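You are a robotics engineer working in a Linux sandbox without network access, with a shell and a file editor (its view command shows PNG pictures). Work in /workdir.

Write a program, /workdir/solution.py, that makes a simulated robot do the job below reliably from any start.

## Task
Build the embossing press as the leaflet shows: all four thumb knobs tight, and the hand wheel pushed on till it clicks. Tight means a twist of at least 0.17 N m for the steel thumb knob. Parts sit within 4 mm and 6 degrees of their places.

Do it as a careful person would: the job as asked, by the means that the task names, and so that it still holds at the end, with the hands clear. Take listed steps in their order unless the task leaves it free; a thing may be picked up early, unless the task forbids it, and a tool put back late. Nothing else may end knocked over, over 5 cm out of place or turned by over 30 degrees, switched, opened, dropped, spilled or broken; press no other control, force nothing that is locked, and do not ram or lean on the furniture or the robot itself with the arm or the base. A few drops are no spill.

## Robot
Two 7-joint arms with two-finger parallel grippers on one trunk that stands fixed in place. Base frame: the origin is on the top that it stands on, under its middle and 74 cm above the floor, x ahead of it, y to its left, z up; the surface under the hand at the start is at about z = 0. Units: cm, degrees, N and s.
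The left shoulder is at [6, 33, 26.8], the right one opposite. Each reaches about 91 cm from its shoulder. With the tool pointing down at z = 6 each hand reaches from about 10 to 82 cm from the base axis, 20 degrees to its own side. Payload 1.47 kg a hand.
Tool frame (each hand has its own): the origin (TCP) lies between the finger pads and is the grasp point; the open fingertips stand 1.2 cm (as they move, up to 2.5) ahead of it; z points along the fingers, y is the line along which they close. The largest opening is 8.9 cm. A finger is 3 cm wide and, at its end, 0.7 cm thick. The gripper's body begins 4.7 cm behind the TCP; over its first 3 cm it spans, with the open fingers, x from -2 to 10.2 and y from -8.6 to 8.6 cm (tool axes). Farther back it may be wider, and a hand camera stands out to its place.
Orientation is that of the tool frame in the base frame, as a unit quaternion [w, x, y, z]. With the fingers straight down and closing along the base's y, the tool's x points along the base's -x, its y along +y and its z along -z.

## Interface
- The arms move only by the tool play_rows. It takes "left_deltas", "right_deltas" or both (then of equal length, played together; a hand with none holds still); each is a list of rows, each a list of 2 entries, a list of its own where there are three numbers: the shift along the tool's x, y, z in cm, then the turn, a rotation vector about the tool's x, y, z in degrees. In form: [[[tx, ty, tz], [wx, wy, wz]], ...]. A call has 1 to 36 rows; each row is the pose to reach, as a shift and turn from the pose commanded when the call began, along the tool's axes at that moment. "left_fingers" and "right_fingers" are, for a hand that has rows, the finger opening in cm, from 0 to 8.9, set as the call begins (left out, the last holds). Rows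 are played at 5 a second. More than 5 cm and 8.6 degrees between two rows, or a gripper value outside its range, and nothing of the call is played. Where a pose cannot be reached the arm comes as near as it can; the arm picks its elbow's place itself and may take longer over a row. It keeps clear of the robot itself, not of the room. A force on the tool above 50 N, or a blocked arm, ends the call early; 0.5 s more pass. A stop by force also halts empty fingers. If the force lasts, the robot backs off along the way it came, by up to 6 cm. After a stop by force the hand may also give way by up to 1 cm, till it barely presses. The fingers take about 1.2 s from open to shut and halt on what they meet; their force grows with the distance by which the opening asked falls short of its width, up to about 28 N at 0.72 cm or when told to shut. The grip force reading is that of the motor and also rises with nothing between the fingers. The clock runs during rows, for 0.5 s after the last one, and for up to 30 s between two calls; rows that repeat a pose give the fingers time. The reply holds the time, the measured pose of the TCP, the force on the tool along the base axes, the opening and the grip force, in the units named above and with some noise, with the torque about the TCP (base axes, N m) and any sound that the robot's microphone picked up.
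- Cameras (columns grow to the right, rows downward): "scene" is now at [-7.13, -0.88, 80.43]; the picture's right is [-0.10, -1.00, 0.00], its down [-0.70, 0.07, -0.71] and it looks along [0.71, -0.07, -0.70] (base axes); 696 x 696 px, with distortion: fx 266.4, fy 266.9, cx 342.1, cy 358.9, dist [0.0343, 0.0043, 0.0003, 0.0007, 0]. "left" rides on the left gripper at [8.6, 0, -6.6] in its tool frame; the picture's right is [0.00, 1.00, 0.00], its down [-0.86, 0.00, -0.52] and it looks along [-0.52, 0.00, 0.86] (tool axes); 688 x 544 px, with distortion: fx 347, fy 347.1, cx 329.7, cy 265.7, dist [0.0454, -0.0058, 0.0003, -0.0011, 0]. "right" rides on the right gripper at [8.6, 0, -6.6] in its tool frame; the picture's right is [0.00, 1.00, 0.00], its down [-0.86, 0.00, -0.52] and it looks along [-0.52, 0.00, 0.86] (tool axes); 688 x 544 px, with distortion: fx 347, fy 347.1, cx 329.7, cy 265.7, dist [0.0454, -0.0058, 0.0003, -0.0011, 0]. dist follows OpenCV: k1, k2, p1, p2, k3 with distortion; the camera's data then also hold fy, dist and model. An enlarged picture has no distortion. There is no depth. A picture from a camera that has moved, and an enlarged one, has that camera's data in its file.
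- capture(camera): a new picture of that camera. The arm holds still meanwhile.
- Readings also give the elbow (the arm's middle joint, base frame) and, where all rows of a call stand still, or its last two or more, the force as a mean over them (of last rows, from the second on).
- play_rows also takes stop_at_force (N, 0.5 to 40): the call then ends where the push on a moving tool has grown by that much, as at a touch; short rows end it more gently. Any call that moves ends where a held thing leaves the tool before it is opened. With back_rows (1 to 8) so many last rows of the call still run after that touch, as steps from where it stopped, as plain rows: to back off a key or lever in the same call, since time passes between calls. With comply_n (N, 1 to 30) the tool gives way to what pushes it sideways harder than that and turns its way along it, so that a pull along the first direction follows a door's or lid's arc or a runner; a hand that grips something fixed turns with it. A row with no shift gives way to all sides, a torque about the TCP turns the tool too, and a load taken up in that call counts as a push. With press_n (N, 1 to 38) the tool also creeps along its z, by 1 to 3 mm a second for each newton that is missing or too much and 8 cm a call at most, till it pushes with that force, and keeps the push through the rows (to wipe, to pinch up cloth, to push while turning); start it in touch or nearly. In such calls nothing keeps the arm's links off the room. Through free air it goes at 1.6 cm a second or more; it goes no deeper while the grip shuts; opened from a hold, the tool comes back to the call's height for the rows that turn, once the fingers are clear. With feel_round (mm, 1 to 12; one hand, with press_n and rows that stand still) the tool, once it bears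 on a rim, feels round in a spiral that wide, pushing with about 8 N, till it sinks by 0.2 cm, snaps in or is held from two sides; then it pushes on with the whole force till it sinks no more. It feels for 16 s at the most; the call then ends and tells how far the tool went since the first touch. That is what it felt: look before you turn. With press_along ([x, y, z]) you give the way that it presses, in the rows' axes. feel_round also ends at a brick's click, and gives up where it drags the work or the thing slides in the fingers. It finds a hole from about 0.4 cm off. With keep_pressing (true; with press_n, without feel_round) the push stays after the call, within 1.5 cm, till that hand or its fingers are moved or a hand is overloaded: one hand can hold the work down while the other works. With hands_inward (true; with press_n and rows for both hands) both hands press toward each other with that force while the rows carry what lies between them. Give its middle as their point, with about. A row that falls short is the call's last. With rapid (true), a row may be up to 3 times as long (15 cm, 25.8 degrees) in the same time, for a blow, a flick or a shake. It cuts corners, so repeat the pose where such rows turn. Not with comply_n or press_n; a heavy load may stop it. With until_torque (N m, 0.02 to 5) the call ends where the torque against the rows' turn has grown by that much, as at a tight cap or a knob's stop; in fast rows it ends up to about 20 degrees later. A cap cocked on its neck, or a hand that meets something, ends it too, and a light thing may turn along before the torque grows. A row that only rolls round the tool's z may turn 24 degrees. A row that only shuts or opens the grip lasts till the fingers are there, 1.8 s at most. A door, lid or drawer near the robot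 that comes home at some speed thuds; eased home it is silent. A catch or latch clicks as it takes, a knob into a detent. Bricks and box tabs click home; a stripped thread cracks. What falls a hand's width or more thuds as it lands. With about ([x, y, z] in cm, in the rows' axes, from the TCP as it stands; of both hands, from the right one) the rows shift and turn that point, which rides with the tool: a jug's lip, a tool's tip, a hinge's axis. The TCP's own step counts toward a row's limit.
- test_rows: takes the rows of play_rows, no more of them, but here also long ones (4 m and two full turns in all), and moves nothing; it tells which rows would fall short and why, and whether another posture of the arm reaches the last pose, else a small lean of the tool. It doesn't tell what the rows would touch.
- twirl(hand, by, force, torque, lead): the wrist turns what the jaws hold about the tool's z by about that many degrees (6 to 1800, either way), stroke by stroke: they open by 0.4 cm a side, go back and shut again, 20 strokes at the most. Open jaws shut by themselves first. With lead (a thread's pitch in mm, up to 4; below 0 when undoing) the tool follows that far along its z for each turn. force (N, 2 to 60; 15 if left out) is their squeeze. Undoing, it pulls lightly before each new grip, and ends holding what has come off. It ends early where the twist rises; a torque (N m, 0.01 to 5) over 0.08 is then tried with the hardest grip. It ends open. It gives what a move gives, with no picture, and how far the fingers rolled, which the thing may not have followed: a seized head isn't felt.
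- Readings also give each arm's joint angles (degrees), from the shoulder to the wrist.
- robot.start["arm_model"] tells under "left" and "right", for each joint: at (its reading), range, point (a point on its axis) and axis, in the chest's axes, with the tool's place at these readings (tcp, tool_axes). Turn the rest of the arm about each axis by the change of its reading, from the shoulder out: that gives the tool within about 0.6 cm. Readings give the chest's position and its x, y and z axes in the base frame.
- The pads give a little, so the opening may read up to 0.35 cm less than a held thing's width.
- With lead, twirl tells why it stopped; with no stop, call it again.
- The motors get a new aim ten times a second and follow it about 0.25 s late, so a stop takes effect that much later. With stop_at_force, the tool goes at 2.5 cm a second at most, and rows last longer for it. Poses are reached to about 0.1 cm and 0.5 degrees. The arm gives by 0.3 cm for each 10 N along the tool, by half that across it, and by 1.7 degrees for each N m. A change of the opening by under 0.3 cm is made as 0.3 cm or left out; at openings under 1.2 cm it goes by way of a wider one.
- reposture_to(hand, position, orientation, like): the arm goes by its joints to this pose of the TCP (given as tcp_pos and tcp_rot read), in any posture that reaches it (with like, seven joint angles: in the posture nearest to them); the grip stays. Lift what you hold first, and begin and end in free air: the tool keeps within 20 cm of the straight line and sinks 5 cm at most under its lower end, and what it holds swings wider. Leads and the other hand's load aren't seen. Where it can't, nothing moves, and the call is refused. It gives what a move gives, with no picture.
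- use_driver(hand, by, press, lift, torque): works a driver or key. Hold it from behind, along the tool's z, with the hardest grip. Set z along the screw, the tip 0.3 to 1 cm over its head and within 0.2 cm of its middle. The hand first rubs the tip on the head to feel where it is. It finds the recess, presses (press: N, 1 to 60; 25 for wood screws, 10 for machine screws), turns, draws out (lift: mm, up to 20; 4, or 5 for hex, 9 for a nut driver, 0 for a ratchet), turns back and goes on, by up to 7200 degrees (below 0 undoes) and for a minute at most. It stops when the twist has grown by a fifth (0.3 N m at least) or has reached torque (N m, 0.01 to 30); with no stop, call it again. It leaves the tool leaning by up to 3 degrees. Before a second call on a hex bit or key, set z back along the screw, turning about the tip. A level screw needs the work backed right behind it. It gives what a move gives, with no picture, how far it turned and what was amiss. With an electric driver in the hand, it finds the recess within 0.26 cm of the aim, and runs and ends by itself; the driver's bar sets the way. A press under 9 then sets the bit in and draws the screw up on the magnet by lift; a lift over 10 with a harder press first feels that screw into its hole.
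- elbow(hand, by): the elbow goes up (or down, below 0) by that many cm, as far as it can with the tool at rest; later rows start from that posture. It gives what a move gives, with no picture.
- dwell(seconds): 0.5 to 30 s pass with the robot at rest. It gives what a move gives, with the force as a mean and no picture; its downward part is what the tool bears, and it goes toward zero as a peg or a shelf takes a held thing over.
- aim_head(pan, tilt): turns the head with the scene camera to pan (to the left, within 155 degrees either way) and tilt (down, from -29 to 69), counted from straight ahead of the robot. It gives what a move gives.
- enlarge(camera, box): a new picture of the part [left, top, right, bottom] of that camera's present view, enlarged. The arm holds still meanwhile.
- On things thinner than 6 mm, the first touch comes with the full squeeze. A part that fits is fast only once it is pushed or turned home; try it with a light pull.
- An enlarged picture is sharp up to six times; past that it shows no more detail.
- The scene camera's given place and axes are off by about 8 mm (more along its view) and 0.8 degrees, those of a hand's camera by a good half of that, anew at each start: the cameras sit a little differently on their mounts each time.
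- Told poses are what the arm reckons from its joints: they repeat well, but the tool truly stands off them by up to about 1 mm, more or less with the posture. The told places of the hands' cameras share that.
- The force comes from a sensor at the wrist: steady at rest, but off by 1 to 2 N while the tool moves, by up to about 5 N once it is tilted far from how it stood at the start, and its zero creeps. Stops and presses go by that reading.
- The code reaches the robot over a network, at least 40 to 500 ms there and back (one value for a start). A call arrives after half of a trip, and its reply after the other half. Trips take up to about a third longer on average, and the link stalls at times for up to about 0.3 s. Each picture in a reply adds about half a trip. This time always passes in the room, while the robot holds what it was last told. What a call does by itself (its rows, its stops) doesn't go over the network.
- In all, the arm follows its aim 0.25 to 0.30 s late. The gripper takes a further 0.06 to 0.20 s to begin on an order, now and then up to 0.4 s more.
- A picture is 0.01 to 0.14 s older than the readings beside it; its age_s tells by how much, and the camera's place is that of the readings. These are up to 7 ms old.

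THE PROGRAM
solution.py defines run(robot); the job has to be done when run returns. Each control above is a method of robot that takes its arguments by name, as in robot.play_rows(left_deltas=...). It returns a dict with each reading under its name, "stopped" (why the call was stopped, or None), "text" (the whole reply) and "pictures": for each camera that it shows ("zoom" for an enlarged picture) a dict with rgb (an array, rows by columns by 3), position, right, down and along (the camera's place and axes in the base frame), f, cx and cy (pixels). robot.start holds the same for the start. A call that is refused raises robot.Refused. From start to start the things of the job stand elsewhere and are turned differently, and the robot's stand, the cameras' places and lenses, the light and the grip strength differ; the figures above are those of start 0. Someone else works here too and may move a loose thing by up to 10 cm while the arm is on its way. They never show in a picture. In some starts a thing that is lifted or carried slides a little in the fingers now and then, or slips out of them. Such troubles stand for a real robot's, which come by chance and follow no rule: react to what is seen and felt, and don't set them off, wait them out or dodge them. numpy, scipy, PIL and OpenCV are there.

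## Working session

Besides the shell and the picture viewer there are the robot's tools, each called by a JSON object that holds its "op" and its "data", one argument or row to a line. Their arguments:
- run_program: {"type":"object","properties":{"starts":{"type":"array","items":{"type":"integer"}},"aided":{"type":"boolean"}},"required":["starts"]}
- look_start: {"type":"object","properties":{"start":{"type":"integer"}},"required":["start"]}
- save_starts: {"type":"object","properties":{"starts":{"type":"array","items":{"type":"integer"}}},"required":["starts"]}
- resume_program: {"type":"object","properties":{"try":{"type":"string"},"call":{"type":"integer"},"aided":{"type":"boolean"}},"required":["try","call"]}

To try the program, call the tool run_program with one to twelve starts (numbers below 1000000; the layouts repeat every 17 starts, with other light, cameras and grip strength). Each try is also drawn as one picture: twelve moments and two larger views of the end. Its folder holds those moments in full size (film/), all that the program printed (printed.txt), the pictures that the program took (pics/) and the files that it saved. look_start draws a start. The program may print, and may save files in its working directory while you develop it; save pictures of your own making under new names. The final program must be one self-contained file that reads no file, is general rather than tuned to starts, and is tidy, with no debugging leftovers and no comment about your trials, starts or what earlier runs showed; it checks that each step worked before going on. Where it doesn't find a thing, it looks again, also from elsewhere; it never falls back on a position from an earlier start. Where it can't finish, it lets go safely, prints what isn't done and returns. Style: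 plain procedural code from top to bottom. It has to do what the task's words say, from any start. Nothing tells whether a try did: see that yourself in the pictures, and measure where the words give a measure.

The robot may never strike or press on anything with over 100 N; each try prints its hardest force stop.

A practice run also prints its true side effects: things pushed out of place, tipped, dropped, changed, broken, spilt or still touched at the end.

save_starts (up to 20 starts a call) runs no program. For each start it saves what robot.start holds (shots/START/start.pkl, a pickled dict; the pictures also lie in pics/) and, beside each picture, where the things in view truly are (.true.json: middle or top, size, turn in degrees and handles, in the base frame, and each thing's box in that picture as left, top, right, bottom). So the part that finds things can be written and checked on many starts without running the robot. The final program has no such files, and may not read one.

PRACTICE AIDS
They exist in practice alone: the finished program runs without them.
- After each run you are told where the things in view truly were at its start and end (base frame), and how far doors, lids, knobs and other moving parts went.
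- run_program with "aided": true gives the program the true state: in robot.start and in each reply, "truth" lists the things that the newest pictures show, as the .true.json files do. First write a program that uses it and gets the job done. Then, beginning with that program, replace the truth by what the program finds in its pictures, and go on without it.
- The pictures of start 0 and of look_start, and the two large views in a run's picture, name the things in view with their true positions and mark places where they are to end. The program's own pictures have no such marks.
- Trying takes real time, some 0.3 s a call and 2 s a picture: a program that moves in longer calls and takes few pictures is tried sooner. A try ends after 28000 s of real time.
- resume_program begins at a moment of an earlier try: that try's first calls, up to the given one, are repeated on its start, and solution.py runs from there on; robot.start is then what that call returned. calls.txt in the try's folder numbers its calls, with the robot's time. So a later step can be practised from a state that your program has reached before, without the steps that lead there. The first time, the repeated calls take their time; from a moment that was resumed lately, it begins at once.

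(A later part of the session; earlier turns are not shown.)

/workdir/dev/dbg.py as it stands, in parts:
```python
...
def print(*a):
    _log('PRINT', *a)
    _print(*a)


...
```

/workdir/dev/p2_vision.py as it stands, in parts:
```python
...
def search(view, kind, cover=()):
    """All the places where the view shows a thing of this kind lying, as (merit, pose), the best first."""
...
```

```bash
cd /workdir/dev; sed -n '/#67 /,$p' ../runs/020_start94/log.txt | sed -E 's/ M\[[^]]*\]//; s/orientation=\[[^]]*\]//; s/  +/ /g' | grep -vE "capture|in_place|^ ?fit" | cut -c1-360 | head -50
```

```text
 #67 t136 r force=12 deltas=5 -> [55.39 -3.62 6.62] rel[ 0.1 0.1 88.7] F[ 0. 0. -0.5] w7.2 g23.9 j[ 32 31 -1 102 1 47 -58] el[ 23. -23. 49.] e[0.01 0.02 0.03]
 #68 t143 r force=12 deltas=6 -> [55.32 -3.64 22.35] rel[ 0.1 0.1 88.7] F[ 0.1 -0.1 -0.3] w7.2 g23.6 j[ 31 20 0 91 0 68 -58] el[ 19. -25. 52.] e[-0.06 -0. 0.04]
 > see_in_hand 
 < see_in_hand True held [ 0.01 -0.02 2.09] r[ 127.34 -127.21 -0. ]
 #70 t146 r reposture_to position=[53.53, -6.83, 22.31] like=[28.83, 14.15, 0.0, 100.0, 0.0, 65.86, -61.17] -> [53.54 -6.85 22.32] rel[ 0.1 -0. 89.8] F[ 0. 0. -0.4] w7.2 g23.6 j[ 29 14 -1 100 0 66 -61] el[ 17. -27. 54.] 
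 #71 t148 r deltas=6 -> [53.53 -6.84 7.54] rel[ 0. 0.1 89.8] F[0.1 0.2 0. ] w7.2 g23.4 j[ 28 25 0 110 0 45 -61] el[ 21. -25. 51.] e[-0. -0.01 -0.05]
 #72 t151 r force=4 deltas=17 -> [53.58 -6.83 3.61] rel[ 0.1 -0.1 90. ] F[0.1 0.2 0.4] w7.2 g23.2 j[ 28 29 1 111 0 40 -61] el[ 23. -24. 50.] e[ 0.05 -0. 0.82] | stopped in row 14 (right hand): FORCE
 #73 t153 r deltas=3 fingers=8.2 -> [53.58 -6.83 3.6 ] rel[ 0.1 -0.1 90. ] F[ 0.3 -0.1 0. ] w8.12 g0.1 j[ 28 29 1 111 0 40 -61] el[ 23. -24. 50.] e[ 0.04 -0. -0.01]
 #74 t155 r deltas=6 -> [53.49 -6.86 10.65] rel[ 0.1 -0.1 90. ] F[ 0. -0.1 -0.1] w8.15 g0.0 j[ 28 22 1 110 0 49 -61] el[ 20. -26. 52.] e[-0.05 -0.03 0.04]
 < set_down None lost True seat None
> find lower block STATE 74
 #75 t156 r deltas=5 -> [53.5 -6.86 21.96] rel[ 0.1 -0.1 90. ] F[ 0. -0.1 -0.1] w8.15 g0.0 j[ 27 14 2 101 0 65 -61] el[ 17. -27. 54.] e[-0.03 -0.02 -0.01]
 #76 t159 r reposture_to position=[47.56, -6.81, 21.0] like=[35.53, -4.02, 0.0, 129.45, -15.92, 40.87, 46.36] -> [47.54 -6.88 21.02] rel[ -0.2 -18.1 0.1] F[0. 0. 0.] w8.15 g0.1 j[ 34 -4 1 130 -16 41 46] el[ 9. -31. 56.] 
 #77 t161 r deltas=3 fingers=8.9 -> [47.55 -6.88 21.01] rel[ -0.2 -18.1 0.1] F[ 0.1 0. -0.2] w8.87 g0.1 j[ 34 -4 1 130 -16 41 46] el[ 9. -31. 56.] e[-0.01 -0.05 0.01]
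 #79 t164 r reposture_to position=[53.56, -6.81, 21.0] like=[28.83, 14.73, -0.0, 101.39, 0.01, 63.88, 128.82] -> [53.53 -6.85 21. ] rel[ -0. -0. -100.2] F[0. 0. 0.] w8.87 g0.0 j[ 32 15 -3 102 1 64 128] el[ 17. -27. 54.] 
 #81 t166 r reposture_to position=[53.56, -6.81, 21.0] like=[28.82, 14.74, 0.0, 101.37, 0.01, 63.89, 48.82] -> [53.58 -6.85 20.99] rel[ -0.1 0. -19.9] F[0.2 0. 0.2] w8.87 g0.0 j[ 28 15 1 101 0 64 49] el[ 17. -27. 54.] 
 #83 t169 r reposture_to position=[53.56, -6.81, 21.0] like=[28.83, 14.76, -0.0, 101.36, 0.01, 63.89, -31.17] -> [53.55 -6.87 20.97] rel[-0.1 0. 60.1] F[ 0.4 -0.1 0.1] w8.87 g0.0 j[ 28 15 1 102 0 64 -31] el[ 17. -27. 54.] 
 #85 t172 r reposture_to position=[53.56, -6.81, 21.0] like=[28.84, 14.74, 0.0, 101.37, 0.01, 63.89, -111.17] -> [53.55 -6.88 21.01] rel[ -0. -0.1 139.9] F[ 0.2 -0.1 0.2] w8.87 g0.2 j[ 28 15 1 102 0 64 -111] el[ 17. -27. 54.] 
 search 78 lower block 0.71 [53.5 -6.6 1.5] [-0. -0. -0.]
 spot [78, 80, 82, 84, 86] lower block share 0.84 [53.56 -6.65 1.58] r[0.45 0.03 0. ] cpu 44
< find seat None [53.56 -6.66 1.5 ] r[0. 0. 0.] tilt 0 err[-0.04 -0.06 0. ] true yaw 90.0 tilt 0
> attempt lower block (0, -7.8, 0) STATE 86
 > plan 
 < plan lower block mount=True left w2.2 wide 4.2 tilt 0 held [0. 0. 4.2] r[ 0. -180. -0.] cpu 44
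 > take lower block
 #87 t180 r reposture_to position=[51.0, -19.82, 32.0] like=[17.67, -9.72, 0.0, 114.93, -3.32, 65.29, 18.81] -> [ 50.97 -19.84 31.99] rel[ 0.2 -9.8 -0.1] F[0.3 0. 0.1] w8.87 g0.0 j[ 16 -10 1 115 -3 65 18] el[ 6. -33. 57.] 
 #88 t184 l reposture_to position=[53.56, -6.66, 22.0] like=[39.82, 30.32, -0.0, 76.95, 0.0, 72.73, -140.16] -> [53.57 -6.67 22. ] rel[ 0.2 -0.2 -179.8] F[-0.4 0.3 0.2] w8.87 g0.2 j[ 38 30 2 77 -1 72 -139] el[21. 21. 50.] 
 #89 t186 l fingers=4.2 deltas=4 -> [53.58 -6.6 12.19] rel[ -0.2 0.2 -179.8] F[-0.2 0.5 0. ] w4.25 g0.1 j[ 37 35 3 86 -2 59 -139] el[23. 20. 48.] e[ 0.02 0.06 -0.01]
 #91 t192 l deltas=28 -> [53.66 -6.59 11.27] rel[ -0.3 0. -12. ] F[-0.4 0.3 0. ] w4.25 g0.0 j[ 61 39 -28 86 20 60 16] el[19. 15. 47.] e[0.05 0.03 0.01]
 #92 t199 l deltas=28 -> [53.64 -6.57 10.36] rel[ -0. -0.2 155.9] F[-0.2 0.2 -0.1] w4.25 g0.0 j[ 78 51 -55 85 44 67 172] el[15. 10. 43.] e[-0.01 0.02 0.03]
 #93 t200 l deltas=5 -> [53.97 -6.46 11.63] rel[ -0.7 2.7 171.3] F[ 0.4 0.4 -0.2] w4.25 g0.2 j[ 87 77 -91 83 79 92 175] el[13. 5. 33.] e[0.31 0.13 1.43] | the left upper arm leant on something, up to 92 N | hardest press of base, trunk or arm so far: 74 N | stops so far: 1 | stopped in row 4 (left hand): the arm was blocked (upper arm on something outside); 
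 #94 t202 l force=5 deltas=14 -> [53.88 -6.99 12.72] rel[ -1.2 5. 171.1] F[-0.4 0.2 0.3] w4.25 g0.1 j[ 88 75 -90 83 79 91 175] el[13. 5. 34.] e[ 0.22 -0.4 7.02] | the left upper arm leant on something, up to 53 N | hardest press of base, trunk or arm so far: 74 N | stops so far: 2 | stopped in row 3 (left hand): the arm was blocked (upper arm on something ou
 #95 t203 l deltas=3 -> [54.03 -7.06 13.73] rel[ -2.2 6.2 171.4] F[-0.4 0.2 0. ] w4.25 g0.0 j[ 88 77 -93 83 82 93 175] el[12. 5. 34.] e[ 0.37 -0.47 1.53] | the left upper arm leant on something, up to 42 N | hardest press of base, trunk or arm so far: 74 N | stops so far: 3 | stopped in row 2 (left hand): the arm was blocked (upper arm on something outside);
 < take False lost False seat None
> find lower block STATE 95
 #96 t204 l deltas=4 -> [54.14 -7.32 17.03] rel[ -3.6 8.3 171.5] F[-0.3 0.2 0. ] w4.25 g0.1 j[ 87 79 -100 82 86 99 175] el[13. 5. 33.] e[ 0.11 -0.26 -4.97] | the left upper arm leant on something, up to 54 N | hardest press of base, trunk or arm so far: 74 N | stops so far: 4 | stopped in row 3 (left hand): the arm was blocked (upper arm on something outside
 REFUSED reposture_to a move was refused: it found no way there; nothing moved
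 REFUSED reposture_to a move was refused: it found no way there; nothing moved
 REFUSED reposture_to a move was refused: it found no way there; nothing moved
 REFUSED reposture_to a move was refused: it found no way there; nothing moved
 REFUSED reposture_to a move was refused: it found no way there; nothing moved
 REFUSED reposture_to a move was refused: it found no way there; nothing moved
 REFUSED reposture_to a move was refused: it found no way there; nothing moved
 REFUSED reposture_to a move was refused: it found no way there; nothing moved
 REFUSED reposture_to a move was refused: it found no way there; nothing moved
 REFUSED reposture_to a move was refused: it found no way there; nothing moved
PRINT Stopped: the right arm does not move. Not mounted: lower block, lower block, steel roller, feed table, feed table, tall block, tall block, rubber roller, pressure block, pressure block, bridge, thumb knob, thumb knob, thumb knob, thumb knob, gear guard, hand wheel
#97 t207 l deltas=3 -> [53.97 -7.63 18.47] rel[ -4.3 10. 171.2] F[0. 0.3 0.1] w4.25 g0.0 j[ 87 79 -102 82 87 100 175] el[13. 5. 33.] e[-0.16 -0.22 -3.54] | the left upper arm leant on something, up to 49 N | hardest press of base, trunk or arm so far: 74 N | stops so far: 5 | stopped in row 2 (left hand): the arm was blocked (upper arm on something outside);
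```

```bash
cd /workdir; for r in $(ls runs | grep -E "^0(15|16|17|19|20)"); do python3 - $r <<'E'
import sys,re
r=sys.argv[1]; L=open(f'runs/{r}/log.txt').read().split('\n'); kind=None; t0=None; prev=None
for l in L:
    m=re.search(r'< plan (.*) mount=(\w+)',l)
    if m: kind=m.group(1)+('' if m.group(2)=='True' else '*')
    m=re.search(r'#(\d+) t(\d+) (\w) (.*?) -> \[([^\]]*)\]',l)
    if m:
        if 'fingers=' in l and re.search(r' g(\d+)',l) and int(re.search(r' g(\d+)',l).group(1))>10: t0=int(m.group(2)); p0=[float(x) for x in m.group(5).split()]; w=re.search(r' w([\d.]+) g([\d.]+)',l).groups()
        if 'left the tool' in l:
            p=[float(x) for x in m.group(5).split()]
            print(r,kind,'dt',int(m.group(2))-t0,'moved',[round(a-b,1) for a,b in zip(p,p0)],'grip',w,m.group(4),re.search(r'stopped in row \d+',l).group(0) if 'stopped in row' in l else '')
E
done
```

```text
015_start22 None dt 4 moved [-4.4, -3.0, 13.2] grip ('2.21', '24.6')  deltas=7 stopped in row 6
015_start26 None dt 6 moved [-10.9, 8.7, 5.3] grip ('5.6', '23.1')  deltas=4 stopped in row 4
016_start38 None dt 9 moved [-20.2, -6.3, 5.2] grip ('5.6', '22.8')  deltas=4 stopped in row 4
016_start46 None dt 3 moved [-5.0, 4.4, 13.2] grip ('2.21', '24.7')  deltas=7 stopped in row 6
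017_start22 pressure block dt 5 moved [-0.5, 0.7, 13.5] grip ('7.2', '24.2')  deltas=9 stopped in row 5
017_start26 feed table dt 4 moved [-5.0, -1.5, 13.2] grip ('5.6', '22.2')  deltas=8 stopped in row 6
017_start30 tall block dt 4 moved [-6.8, -7.7, 13.2] grip ('2.2', '22.8')  deltas=7 stopped in row 7
017_start46 thumb knob dt 3 moved [-0.1, -2.4, 13.2] grip ('2.44', '27.5')  deltas=10 stopped in row 5
019_start68 pressure block dt 6 moved [-13.5, 24.0, 13.6] grip ('7.2', '24.0')  deltas=5 stopped in row 5
019_start68 bridge dt 2 moved [0.0, 0.0, 3.0] grip ('2.0', '25.0')  force=12 deltas=5 stopped in row 5
020_start76 bridge dt 3 moved [1.5, -6.3, 13.1] grip ('2.0', '24.7')  deltas=8 stopped in row 6
020_start80 feed table dt 9 moved [-10.9, 8.7, 3.3] grip ('5.6', '23.1')  deltas=2 stopped in row 2
020_start80 thumb knob dt 8 moved [-1.0, -18.6, 13.1] grip ('2.4', '27.0')  deltas=12 stopped in row 6
020_start82 bridge dt 3 moved [0.5, -1.4, 13.3] grip ('2.01', '25.4')  deltas=8 stopped in row 4
020_start82 thumb knob dt 4 moved [-1.7, -5.0, 13.3] grip ('2.41', '24.2')  deltas=13 stopped in row 8
020_start82 gear guard dt 4 moved [-1.1, 2.2, 13.2] grip ('5.21', '25.8')  deltas=7 stopped in row 4
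020_start85 gear guard dt 2 moved [0.0, 0.0, 3.0] grip ('5.21', '25.7')  force=12 deltas=5 stopped in row 5
020_start86 thumb knob dt 2 moved [0.0, -0.0, 3.1] grip ('2.41', '27.5')  force=12 deltas=5 stopped in row 5
020_start97 lower block dt 3 moved [-2.8, -1.9, 13.2] grip ('2.2', '25.1')  deltas=7 stopped in row 5
020_start97 thumb knob dt 4 moved [-0.3, -4.7, 13.3] grip ('2.44', '27.5')  deltas=15 stopped in row 8
020_start97 gear guard dt 3 moved [-0.0, -0.0, 3.0] grip ('5.19', '25.3')  force=12 deltas=5 stopped in row 5
```

```bash
cd /workdir/dev; wc -l p*.py; cat p1_geometry.py
```

```text
  304 p1_geometry.py
  370 p2_vision.py
  232 p3_motion.py
  222 p4_scene.py
  205 p5_grips.py
  350 p6_steps.py
 1683 total
"""Builds the embossing press of the leaflet, step by step.

Lengths are in cm, angles in degrees, poses are 4 x 4 frames in the robot's base frame.
Each part is found by its colour, then measured by fitting the edges of its model to pictures of the hand cameras.
"""
from functools import cache

import cv2
import numpy as np
from numpy.linalg import inv, norm
from scipy.optimize import least_squares
from scipy.spatial.transform import Rotation

X, Y, Z = np.eye(3)
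HANDS = {'left': 1, 'right': -1}
MAT_Z = 1.5
W = {}


class Trouble(Exception):
    """The job cannot be finished."""


class Miss(Trouble):
    """An attempt went wrong, and another may be made."""


# ---------------------------------------------------------------- frames and solids

def turn(axis, degrees):
    return Rotation.from_rotvec(np.asarray(axis, float) * degrees, degrees=True).as_matrix()


def turn_of(axes):
    return Rotation.from_matrix(axes[:3, :3]).as_rotvec(degrees=True)


def frame(place=(0, 0, 0), axes=np.eye(3)):
    T = np.eye(4)
    T[:3, :3], T[:3, 3] = axes, place
    return T


def nudge(v):
    return frame(v[:3], turn(v[3:], 1))


def raised(T, height):
    return frame(height * Z) @ T


def apply(T, points):
    return np.asarray(points, float) @ T[:3, :3].T + T[:3, 3]


def angle(a, b):
    return np.degrees(np.arccos(np.clip(a @ b, -1, 1)))


def upright(yaw):
    """Tool axes with the fingers straight down; at yaw 180 the camera is on the far side."""
    return turn(Z, yaw) @ np.diag([-1., 1., -1.])


def box(x0, x1, y0, y1, z0, z1):
    low, high = np.array([x0, y0, z0], float), np.array([x1, y1, z1], float)
    return 'box', frame((low + high) / 2), abs(high - low) / 2


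def rod(a, b, radius):
    a, b = np.array(a, float), np.array(b, float)
    half = norm(b - a) / 2
    z = (b - a) / (2 * half)
    return 'rod', frame((a + b) / 2, np.stack([X, np.cross(z, X), z], 1)), np.array([radius, radius, half])


def moved(T, solids):
    return [(form, T @ F, half) for form, F, half in solids]


def distance(points, solids):
    """How far each point lies outside the solids (below 0: inside)."""
    best = np.full(len(points), 99.)
    for form, F, half in solids:
        q = abs((points - F[:3, 3]) @ F[:3, :3])
        d = q - half if form == 'box' else np.stack([np.hypot(q[:, 0], q[:, 1]), q[:, 2]], 1) - half[1:]
        best = np.minimum(best, norm(np.maximum(d, 0), axis=1) + np.minimum(d.max(1), 0))
    return best


def hidden(eye, points, solids, grow=0.):
    """Which points have one of the solids between them and the eye."""
    out = np.zeros(len(points), bool)
    for form, F, half in solids:
        half = half + grow
        o, d = (eye - F[:3, 3]) @ F[:3, :3], (points - eye) @ F[:3, :3] + 1e-9
        a, b = (-half - o) / d, (half - o) / d
        near, far = np.minimum(a, b).max(1), np.maximum(a, b).min(1)
        if form == 'rod':
            A, B = (d[:, :2] ** 2).sum(1), d[:, :2] @ o[:2]
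            root = np.sqrt(np.maximum(B * B - A * (o[:2] @ o[:2] - half[0] ** 2), 0))
            near, far = np.maximum(near, (-B - root) / A), np.minimum(far, (-B + root) / A)
        out |= (near < far) & (near < 1) & (far > 0)
    return out


def spread(half, step):
    n = max(1, int(round(2 * half / step)))
    return ((np.arange(n) + .5) / n * 2 - 1) * half


def ring(F, z, radius, step, lobe=0.):
    """Points, tangents and outward directions of a circle, or of an outline with twelve lobes."""
    a = spread(np.pi, min(step / radius, .5))
    out = np.stack([np.cos(a), np.sin(a), 0 * a], 1) @ F[:3, :3].T
    r = (radius + lobe * np.cos(12 * a))[:, None]
    along = r * np.cross(F[:3, 2], out) - 12 * lobe * np.sin(12 * a)[:, None] * out
    return F[:3, 3] + r * out + z * F[:3, 2], along / norm(along, axis=1)[:, None], out


def skin(solids, step):
    """Points all over the solids' surfaces, their edges included."""
    points = []
    for form, F, half in solids:
        axes = [np.linspace(-h, h, int(2 * h / step) + 2) for h in half]
        q = np.stack(np.meshgrid(*axes), -1).reshape(-1, 3)
        q = q[(abs(q) >= half - 1e-9).any(1)]
        if form == 'rod':
            q[:, :2] *= (abs(q[:, :2]).max(1) / np.maximum(norm(q[:, :2], axis=1), 1e-9))[:, None]
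        points.append(apply(F, q))
    return np.vstack(points)


def shape(sharp, plain=(), rims=(), bevel=.02, step=.25):
    """A model: the outer edges of the sharp solids and the rims (x, y, z, radius[, lobe]) are looked for."""
    rows = []
    for form, F, half in sharp:
        if form == 'rod':
            for s in (-1, 1):
                rows += [(p, t, out, s * F[:3, 2]) for p, t, out in zip(*ring(F, s * half[2], half[0], step))]
            continue
        for k, i, j in ((0, 1, 2), (1, 2, 0), (2, 0, 1)):
            for a in (F[:3, i], -F[:3, i]):
                for b in (F[:3, j], -F[:3, j]):
                    middle = F[:3, 3] + a * half[i] + b * half[j]
                    rows += [(middle + t * F[:3, k], F[:3, k], a, b) for t in spread(half[k] - .1, step)]
    solids = list(sharp) + list(plain)
    P, T, A, B = np.array(rows).reshape(-1, 4, 3).transpose(1, 0, 2)
    outer = (distance(P + .02 * (A - B), solids) > 0) & (distance(P + .02 * (B - A), solids) > 0)
    edges = [np.stack([P, P - bevel * (A + B) / 2 ** .5, T])[:, outer]]
    for x, y, z, radius, *lobe in rims:
        p, t, _ = ring(frame((x, y, 0)), z, radius, step * .6, *lobe)
        edges.append(np.stack([p, p, t]))
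    points = skin(solids, .45)
    return dict(solids=solids, edges=np.concatenate(edges, 1), rods=[s for s in sharp if s[0] == 'rod'], step=step,
                skin=points, middle=points.mean(0), radius=norm(points - points.mean(0), axis=1).max(), stand=np.eye(3))


def outline(model, eye):
    """Points and tangents of the edges that are seen from the eye, given in the model's frame."""
    edges = [model['edges']]
    for _, F, half in model['rods']:
        o = (eye - F[:3, 3]) @ F[:3, :3]
        away = np.hypot(o[0], o[1])
        if away > 1.5 * half[0]:
            z = spread(half[2], model['step'])
            for a in np.arctan2(o[1], o[0]) + np.array([-1, 1]) * np.arccos(half[0] / away):
                p = apply(F, np.outer(z, Z) + half[0] * np.array([np.cos(a), np.sin(a), 0]))
                edges.append(np.stack([p, p, np.tile(F[:3, 2], (len(z), 1))]))
    corner, point, tangent = np.concatenate(edges, 1)
    seen = ~hidden(eye, corner, model['solids'], -.01)
    return point[seen], tangent[seen]


# ---------------------------------------------------------------- the kit and the gripper

POSTS = [(x, y) for y in (-7.8, 7.8) for x in (-2.6, 2.6)]
PINS = [(x, y, .4) for x in (-4.6, 4.6) for y in (-2.8, 2.8)] + [(x, -11.1, .3) for x in (-1.6, 1.6)]
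PLATE, POST_TOP, PIN_TOP = 1.2, 9.5, 1.6
SIDEWAYS = turn(X, -90)


def base_model():
    sharp = [box(-7.52, 7.52, -12.32, 9.22, -PLATE, 0)]
    sharp += [rod((x, y, 0), (x, y, POST_TOP - .1), .39) for x, y in POSTS]
    sharp += [rod((x, y, 0), (x, y, PIN_TOP - .2), r) for x, y, r in PINS]
    cleats = [box(s * 7.55, s * 8.55, -3.55, .45, -PLATE, -.3) for s in (-1, 1)]
    cleats += [box(-2, 2, y, y + 1, -PLATE, -.3) for y in (-13.35, 9.25)]
    tips = [(x, y, POST_TOP, .29) for x, y in POSTS] + [(x, y, PIN_TOP, .6 * r) for x, y, r in PINS]
    model = shape(sharp, cleats, tips, bevel=0)
    corner, point, _ = model['edges']
    point[abs(corner[:, 2]) < 1e-6, 2] -= .09
    return dict(model, paint={'grey': sharp[:1], 'wood': cleats}, repeat=360)


def block_model(height, notch, colour):
    sharp = [box(-3.6, 3.6, -1.1, 1.1, 0, height - notch)]
    if notch:
        sharp += [box(s * .62, s * 3.6, -1.1, 1.1, height - notch, height) for s in (-1, 1)]
    holes = [(x, 0, z, .485) for x in (-2.6, 2.6) for z in (0, height)]
    return dict(shape(sharp, rims=holes), paint={colour: sharp}, repeat=180, body=height / 2)


def roller_model(end, colour):
    body, shaft = rod((0, 0, -6.52), (0, 0, 6.52), 1.4), rod((0, 0, -9.1), (0, 0, end), .57)
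    gear = rod((0, 0, -10.1), (0, 0, -9.1), 1.82)
    model = shape([body, shaft], [gear], bevel=.05)
    return dict(model, paint={colour: [body], 'wood': [gear]}, repeat=1, body=0, stand=SIDEWAYS)


def cradle_model():
    return shape([box(-1.4, 1.4, -.5, .5, 0, 1.8)] + [box(s * .62, s * 1.4, -.5, .5, 1.8, 2.7) for s in (-1, 1)])


def table_model():
    top, rib = box(-2.8, 2.8, -5.8, 5.8, 3.1, 3.5), box(-1, 1, -4, 4, 0, 3.1)
    rails = [box(-2.4, 2.4, s * 5.2, s * 5.8, 3.5, 4.4) for s in (-1, 1)]
    return dict(shape([top, rib] + rails), paint={'white': [top], 'teal': rails}, repeat=180, body=3.3)


def bridge_model():
    plate, handle = box(-3.6, 3.6, -8.9, 8.9, 0, .8), box(-1, 1, -4, 4, .8, 3.4)
    holes = [(x, y, z, .46) for x, y in POSTS for z in (0, .8)]
    model = shape([plate, handle], rims=holes, bevel=.01)
    _, point, _ = model['edges']
    point[point[:, 2] > .9] *= .88, .97, .98
    return dict(model, paint={'teal': [plate, handle]}, repeat=180, body=.4)


def knob_model():
    head, neck = rod((0, 0, .6), (0, 0, 1.7), 1.22), rod((0, 0, 0), (0, 0, .6), .8)
    rims = [(0, 0, .6, 1.225, -.02), (0, 0, 1.7, 1.225, -.02), (0, 0, 1.7, .425), (0, 0, 0, .43)]
    model, face = shape([neck], [head], rims, step=.12), rod((0, 0, 1.65), (0, 0, 1.7), 1.2)
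    return dict(model, rods=[head, neck], paint={'steel': [face]}, repeat=30, body=1.15)


def guard_model():
    sharp = [box(-2.6, 2.6, -1.4, 0, 0, 7.6), box(-2.6, 2.6, -1.4, 1.4, 7.6, 8)]
    sharp += [box(s * 2.2, s * 2.6, 0, 1.4, 0, 7.6) for s in (-1, 1)]
    return dict(shape(sharp), paint={'pink': sharp}, repeat=360, body=4)


def wheel_model():
    hub, disc = rod((0, 0, 0), (0, 0, 1.3), 1.4), rod((0, 0, 1.3), (0, 0, 2.9), 2.57)
    rims = [(0, 0, 1.32, 2.67, -.1), (0, 0, 2.88, 2.67, -.1), (0, 0, 0, .57)]
    return dict(shape([hub], [disc], rims, step=.2), paint={'pink': [hub, disc]}, repeat=30, body=2.1)


# Besides its shape a model has its colours, the turn about its z after which it repeats, and the height of its main body.
KIT = {
    'base': base_model(),
    'cradle': cradle_model(),
    'lower block': block_model(2.6, 1.2, 'teal'),
    'steel roller': roller_model(8.78, 'grey'),
    'feed table': table_model(),
    'tall block': block_model(3.4, 1.2, 'white'),
    'rubber roller': roller_model(10.35, 'black'),
    'pressure block': block_model(1.2, 0, 'black'),
    'bridge': bridge_model(),
    'thumb knob': knob_model(),
    'gear guard': guard_model(),
    'hand wheel': wheel_model(),
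}

# The leaflet's steps in their order: the parts' seats in the frame of the press's base.
SEATS = {
    'lower block': [(0, -7.8, 0), (0, 7.8, 0)],
    'steel roller': [(0, 0, 1.97)],
    'feed table': [(-4.6, 0, 0), (4.6, 0, 0)],
    'tall block': [(0, -7.8, 2.6), (0, 7.8, 2.6)],
    'rubber roller': [(0, 0, 5.37)],
    'pressure block': [(0, -7.8, 6), (0, 7.8, 6)],
    'bridge': [(0, 0, 7.2)],
    'thumb knob': [(x, y, 8) for x, y in POSTS],
    'gear guard': [(0, -10.4, 0)],
    'hand wheel': [(0, 9.1, 5.37)],
}
FASTENED = ('thumb knob', 'hand wheel')


def fingertip(width):
    """How far the fingertips stand ahead of the TCP at this opening."""
    return np.sqrt(5.5 ** 2 - ((width - 1.8) / 2) ** 2) - 3


def gripper(width):
    """The hand's solids in the tool frame: four for its body, wrist and camera, then the fingers."""
    tip, inner, elbow = fingertip(width), width / 2, 5.3 + .37 * width
    solids = [box(-2.4, 2.4, -5, 5, -7.5, -4.7), box(-4.2, 4.2, -5.4, 5.4, -15, -7), rod(-30 * Z, -15 * Z, 5.8),
              box(4, 10.7, -1.6, 1.6, -13, -6.5)]
    for s in (-1, 1):
        solids += [box(-1.5, 1.5, s * inner, s * (inner + .7), tip - 4, tip),
                   box(-.8, .8, s * (inner + .7), s * (inner + 1.35), tip - 4, tip - .85),
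                   box(-1.3, 1.3, s * min(inner, 2.2 + inner / 3), s * (inner + 1.9), -4.7, tip - 4),
                   box(-.6, .6, s * inner, s * (inner + elbow + 1.9) / 2, -8, tip - 4.8),
                   box(-.6, .6, s * inner, s * elbow, -8, tip - 6)]
    return solids


@cache
def hand_skin(width):
    return np.vstack([skin(gripper(width)[:4], 1.2), skin(gripper(width)[4:], .5)])
```

```bash
cd /workdir/dev; cat p3_motion.py
```

```text
# ---------------------------------------------------------------- moving

HOME = upright(180)
SCAN = turn(Y, -10) @ HOME
HIGH = 22
STILL = [[0, 0, 0], [0, 0, 0]]


def act(name, **arguments):
    """Works one control and notes the readings and any click."""
    try:
        reply = getattr(W['robot'], name)(**arguments)
    except W['robot'].Refused as reason:
        raise Miss(f'a move was refused: {reason}')
    if 'left_tcp_pos' in reply:
        W['reading'] = reply
    W['clicked'] |= any(line.startswith('heard') and ('snap' in line or 'click' in line)
                        for line in reply['text'].split('\n'))
    if 'left the tool' in str(reply.get('stopped')):
        raise Miss('the part slipped out of the fingers')
    return reply


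def reading(hand, name):
    return np.array(W['reading'][f'{hand}_{name}'], float)


def tool(hand):
    return frame(reading(hand, 'tcp_pos'), Rotation.from_quat(np.roll(reading(hand, 'tcp_rot'), -1)).as_matrix())


def opening(hand):
    return float(reading(hand, 'gripper_width'))


def loaded(hand):
    return reading(hand, 'grip_force') > 5 and opening(hand) > .2


def gap(a, b):
    """How far apart two poses are, in cm and in degrees."""
    return norm(a[:3, 3] - b[:3, 3]), norm(turn_of(inv(a) @ b))


def near(a, b, cm, degrees):
    return bool((np.array(gap(a, b)) < (cm, degrees)).all())


def line(a, b, step=3.5, twist=6.):
    """Poses on the straight way from a to b; the wrist turns by way of its middle position."""
    start, end = (turn_of(T[:3, :3] @ HOME.T) for T in (a, b))
    n = int(max(gap(a, b)[0] / step, norm(end - start) / twist)) + 1
    return [frame(a[:3, 3] + t * (b[:3, 3] - a[:3, 3]), turn(start + t * (end - start), 1) @ HOME)
            for t in np.arange(1, n + 1) / n]


def settle(hand, aim):
    """Keeps track of the pose that the arm was last told: the measured one wanders about it."""
    error = inv(aim) @ tool(hand)
    error = np.append(error[:3, 3], turn_of(error))
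    W['aim'][hand] = aim @ nudge(error * np.where(abs(error) > [.25] * 3 + [1] * 3, 1, .2))


def play(hand, poses, fingers=None, **options):
    """Plays the poses, and tells why they were stopped, if they were."""
    if fingers is not None:
        options[hand + '_fingers'] = float(np.clip(fingers, 0, 8.9))
    while poses:
        rows = [inv(W['aim'][hand]) @ T for T in poses[:36]]
        rows = rows[:next((i for i, T in enumerate(rows) if i and norm(turn_of(T)) > 170), 36)]
        options[hand + '_deltas'] = [[T[:3, 3].tolist(), turn_of(T).tolist()] for T in rows]
        stopped = act('play_rows', **options)['stopped']
        last, poses = poses[len(rows) - 1], poses[len(rows):]
        settle(hand, last)
        if stopped or (poses and not near(tool(hand), last, 1, 2)):
            return stopped or 'fell short'
    return None


def move(hand, *goals, fingers=None, step=3.5, **options):
    """Goes through the goals in straight lines; tells whether the last was reached."""
    poses = [W['aim'][hand]]
    for goal in goals:
        poses += line(poses[-1], goal, step)
    stopped = play(hand, poses[1:] + poses[-1:], fingers, **options)
    return not stopped and near(tool(hand), goals[-1], .6, 2)


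def bearing(hand, T):
    """By how much the arm points inward to reach the pose."""
    x, y, _ = T[:3, 3] - 24 * T[:3, 2] - W['shoulder'][hand]
    return np.degrees(np.arctan2(-y * HANDS[hand], x))


def arm_links(hand, joints):
    """How each link of the arm has moved from the model's posture at these joint angles."""
    model, links = W['arms'][hand], [W['chest']]
    for point, axis, change in zip(np.array(model['point']), np.array(model['axis']), joints - model['at']):
        links.append(links[-1] @ frame(point, turn(axis / norm(axis), change)) @ frame(-point))
    return links


def arm_pose(hand, joints):
    model = W['arms'][hand]
    return arm_links(hand, joints)[-1] @ frame(model['tcp'], np.transpose(model['tool_axes']))


def posture(hand, goal):
    """The joint angles that reach the goal with the elbow over the arm, and the upper arm never turned outward."""
    def miss(joints, T):
        error = inv(T) @ arm_pose(hand, joints)
        return np.r_[error[:3, 3], turn_of(error) / 2, min(joints[0] - 12, -joints[2])]

    joints = np.array([0, 0, 0, 120, 0, 60, 0.])
    for T in line(arm_pose(hand, joints), goal, 25, 35):
        joints = least_squares(miss, joints, args=(T,), method='lm', max_nfev=40).x
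    return joints


def roomy(hand, joints):
    """Whether the arm in this posture stays off the wall behind it, the leaflet before its shoulder and the fences."""
    elbow, wrist = (apply(arm_links(hand, joints)[k], W['arms'][hand]['point'][k]) for k in (3, 5))
    room = distance(np.linspace(elbow, wrist), W['fences']) - np.linspace(10, 7)
    return elbow[0] > -7 and joints[1] < 40 + .4 * joints[0] and room.min() > 0


def aloft(T, height=HIGH):
    return raised(T, max(0, height - T[2, 3]))


def repose(hand, goal):
    """Goes to the goal by the joints, so that the elbow is over the arm; tells whether it got there."""
    joints = posture(hand, goal)
    if not roomy(hand, joints):
        return False
    try:
        act('reposture_to', hand=hand, position=goal[:3, 3].tolist(), like=joints.clip(-174, 174).tolist(),
            orientation=np.roll(Rotation.from_matrix(goal[:3, :3]).as_quat(), 1).tolist())
    except Miss:
        W['aim'][hand] = tool(hand)
        return False
    settle(hand, goal)
    return near(tool(hand), goal, 1, 3)


def swing(hand, goal, height=HIGH):
    """Takes the hand up and to a high pose, if need be by way of an easy pose."""
    if tool(hand)[2, 3] < height - 2 and not rise(hand, height - tool(hand)[2, 3]):
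        return False
    easy = frame((48, (goal[1, 3] + tool(hand)[1, 3]) / 2, height + 5), HOME)
    return repose(hand, goal) or (repose(hand, easy) and repose(hand, goal))


def mind_elbow(hand):
    """Lifts the elbow back over the arm where it has drifted outward."""
    outward = turn(Z, -HANDS[hand] * bearing(hand, tool(hand))) @ Y * HANDS[hand]
    if (reading(hand, 'elbow') - W['shoulder'][hand]) @ outward > 5:
        act('elbow', hand=hand, by=8)


def travel(hand, goal, height):
    """Goes up, across with the TCP at least at that height, and down to the goal."""
    here = W['aim'][hand]
    if norm((goal - here)[:2, 3]) > 1.5 or gap(here, goal)[1] > 15:
        start, end = aloft(here, height), aloft(goal, height)
        ways = line(start, end, 14, 90)
        for way in [[start] + ways[:1]] + [[T] for T in ways[1:]]:
            arrived = move(hand, *way)
            mind_elbow(hand)
            if not arrived:
                return False
    return move(hand, goal)


def reach(hand, goal, fingers):
    """Brings the empty hand to the goal from above."""
    take_turn(hand)
    if not near(tool(hand), goal, 4, 20) and not swing(hand, aloft(goal)):
        return False
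    return move(hand, goal, fingers=fingers)


def set_fingers(hand, width):
    rows = 3 + int(abs(width - opening(hand)) * .8)
    act('play_rows', **{hand + '_deltas': [STILL] * rows, hand + '_fingers': float(np.clip(width, 0, 8.9))})


def feel(hand, goal, force, slow=()):
    """Goes straight to the goal, slowly within the given spans of distance from it; tells whether a touch ended it."""
    poses = []
    for T in line(W['aim'][hand], goal, .04, .2)[::-1]:
        fine = any(least <= gap(T, goal)[0] <= most for least, most in slow)
        if not poses or not near(T, poses[0], .13 if fine else .44, 2):
            poses.insert(0, T)
    return bool(play(hand, poses + [goal], stop_at_force=force))


def press(hand, force, **options):
    """Pushes on from where the tool stands."""
    act('play_rows', press_n=force, **{hand + '_deltas': [STILL] * 3}, **options)
    settle(hand, W['aim'][hand])


def roll(hand, to):
    """Steps about the tool's z that bring the wrist so many degrees from its middle, clockwise seen from behind."""
    return np.outer(np.linspace(0, to + HANDS[hand] * reading(hand, 'joint angles')[6], 31)[1:], Z)


def unwind(hand, to):
    play(hand, [W['aim'][hand] @ frame(axes=turn(step, 1)) for step in roll(hand, to)])
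    mind_elbow(hand)


def rise(hand, height, **options):
    return move(hand, raised(W['aim'][hand], height), **options)


def park(hand):
    """Takes the hand out of the other one's way."""
    goal = frame((51, W['middle'] + 33 * HANDS[hand], 32), SCAN)
    if gap(tool(hand), goal)[0] > 2:
        swing(hand, goal)


def take_turn(hand):
    park('left' if hand == 'right' else 'right')


def look(hand):
    return make_view(act('capture', camera=hand)['pictures'][hand], hand, tool(hand), opening(hand))
```

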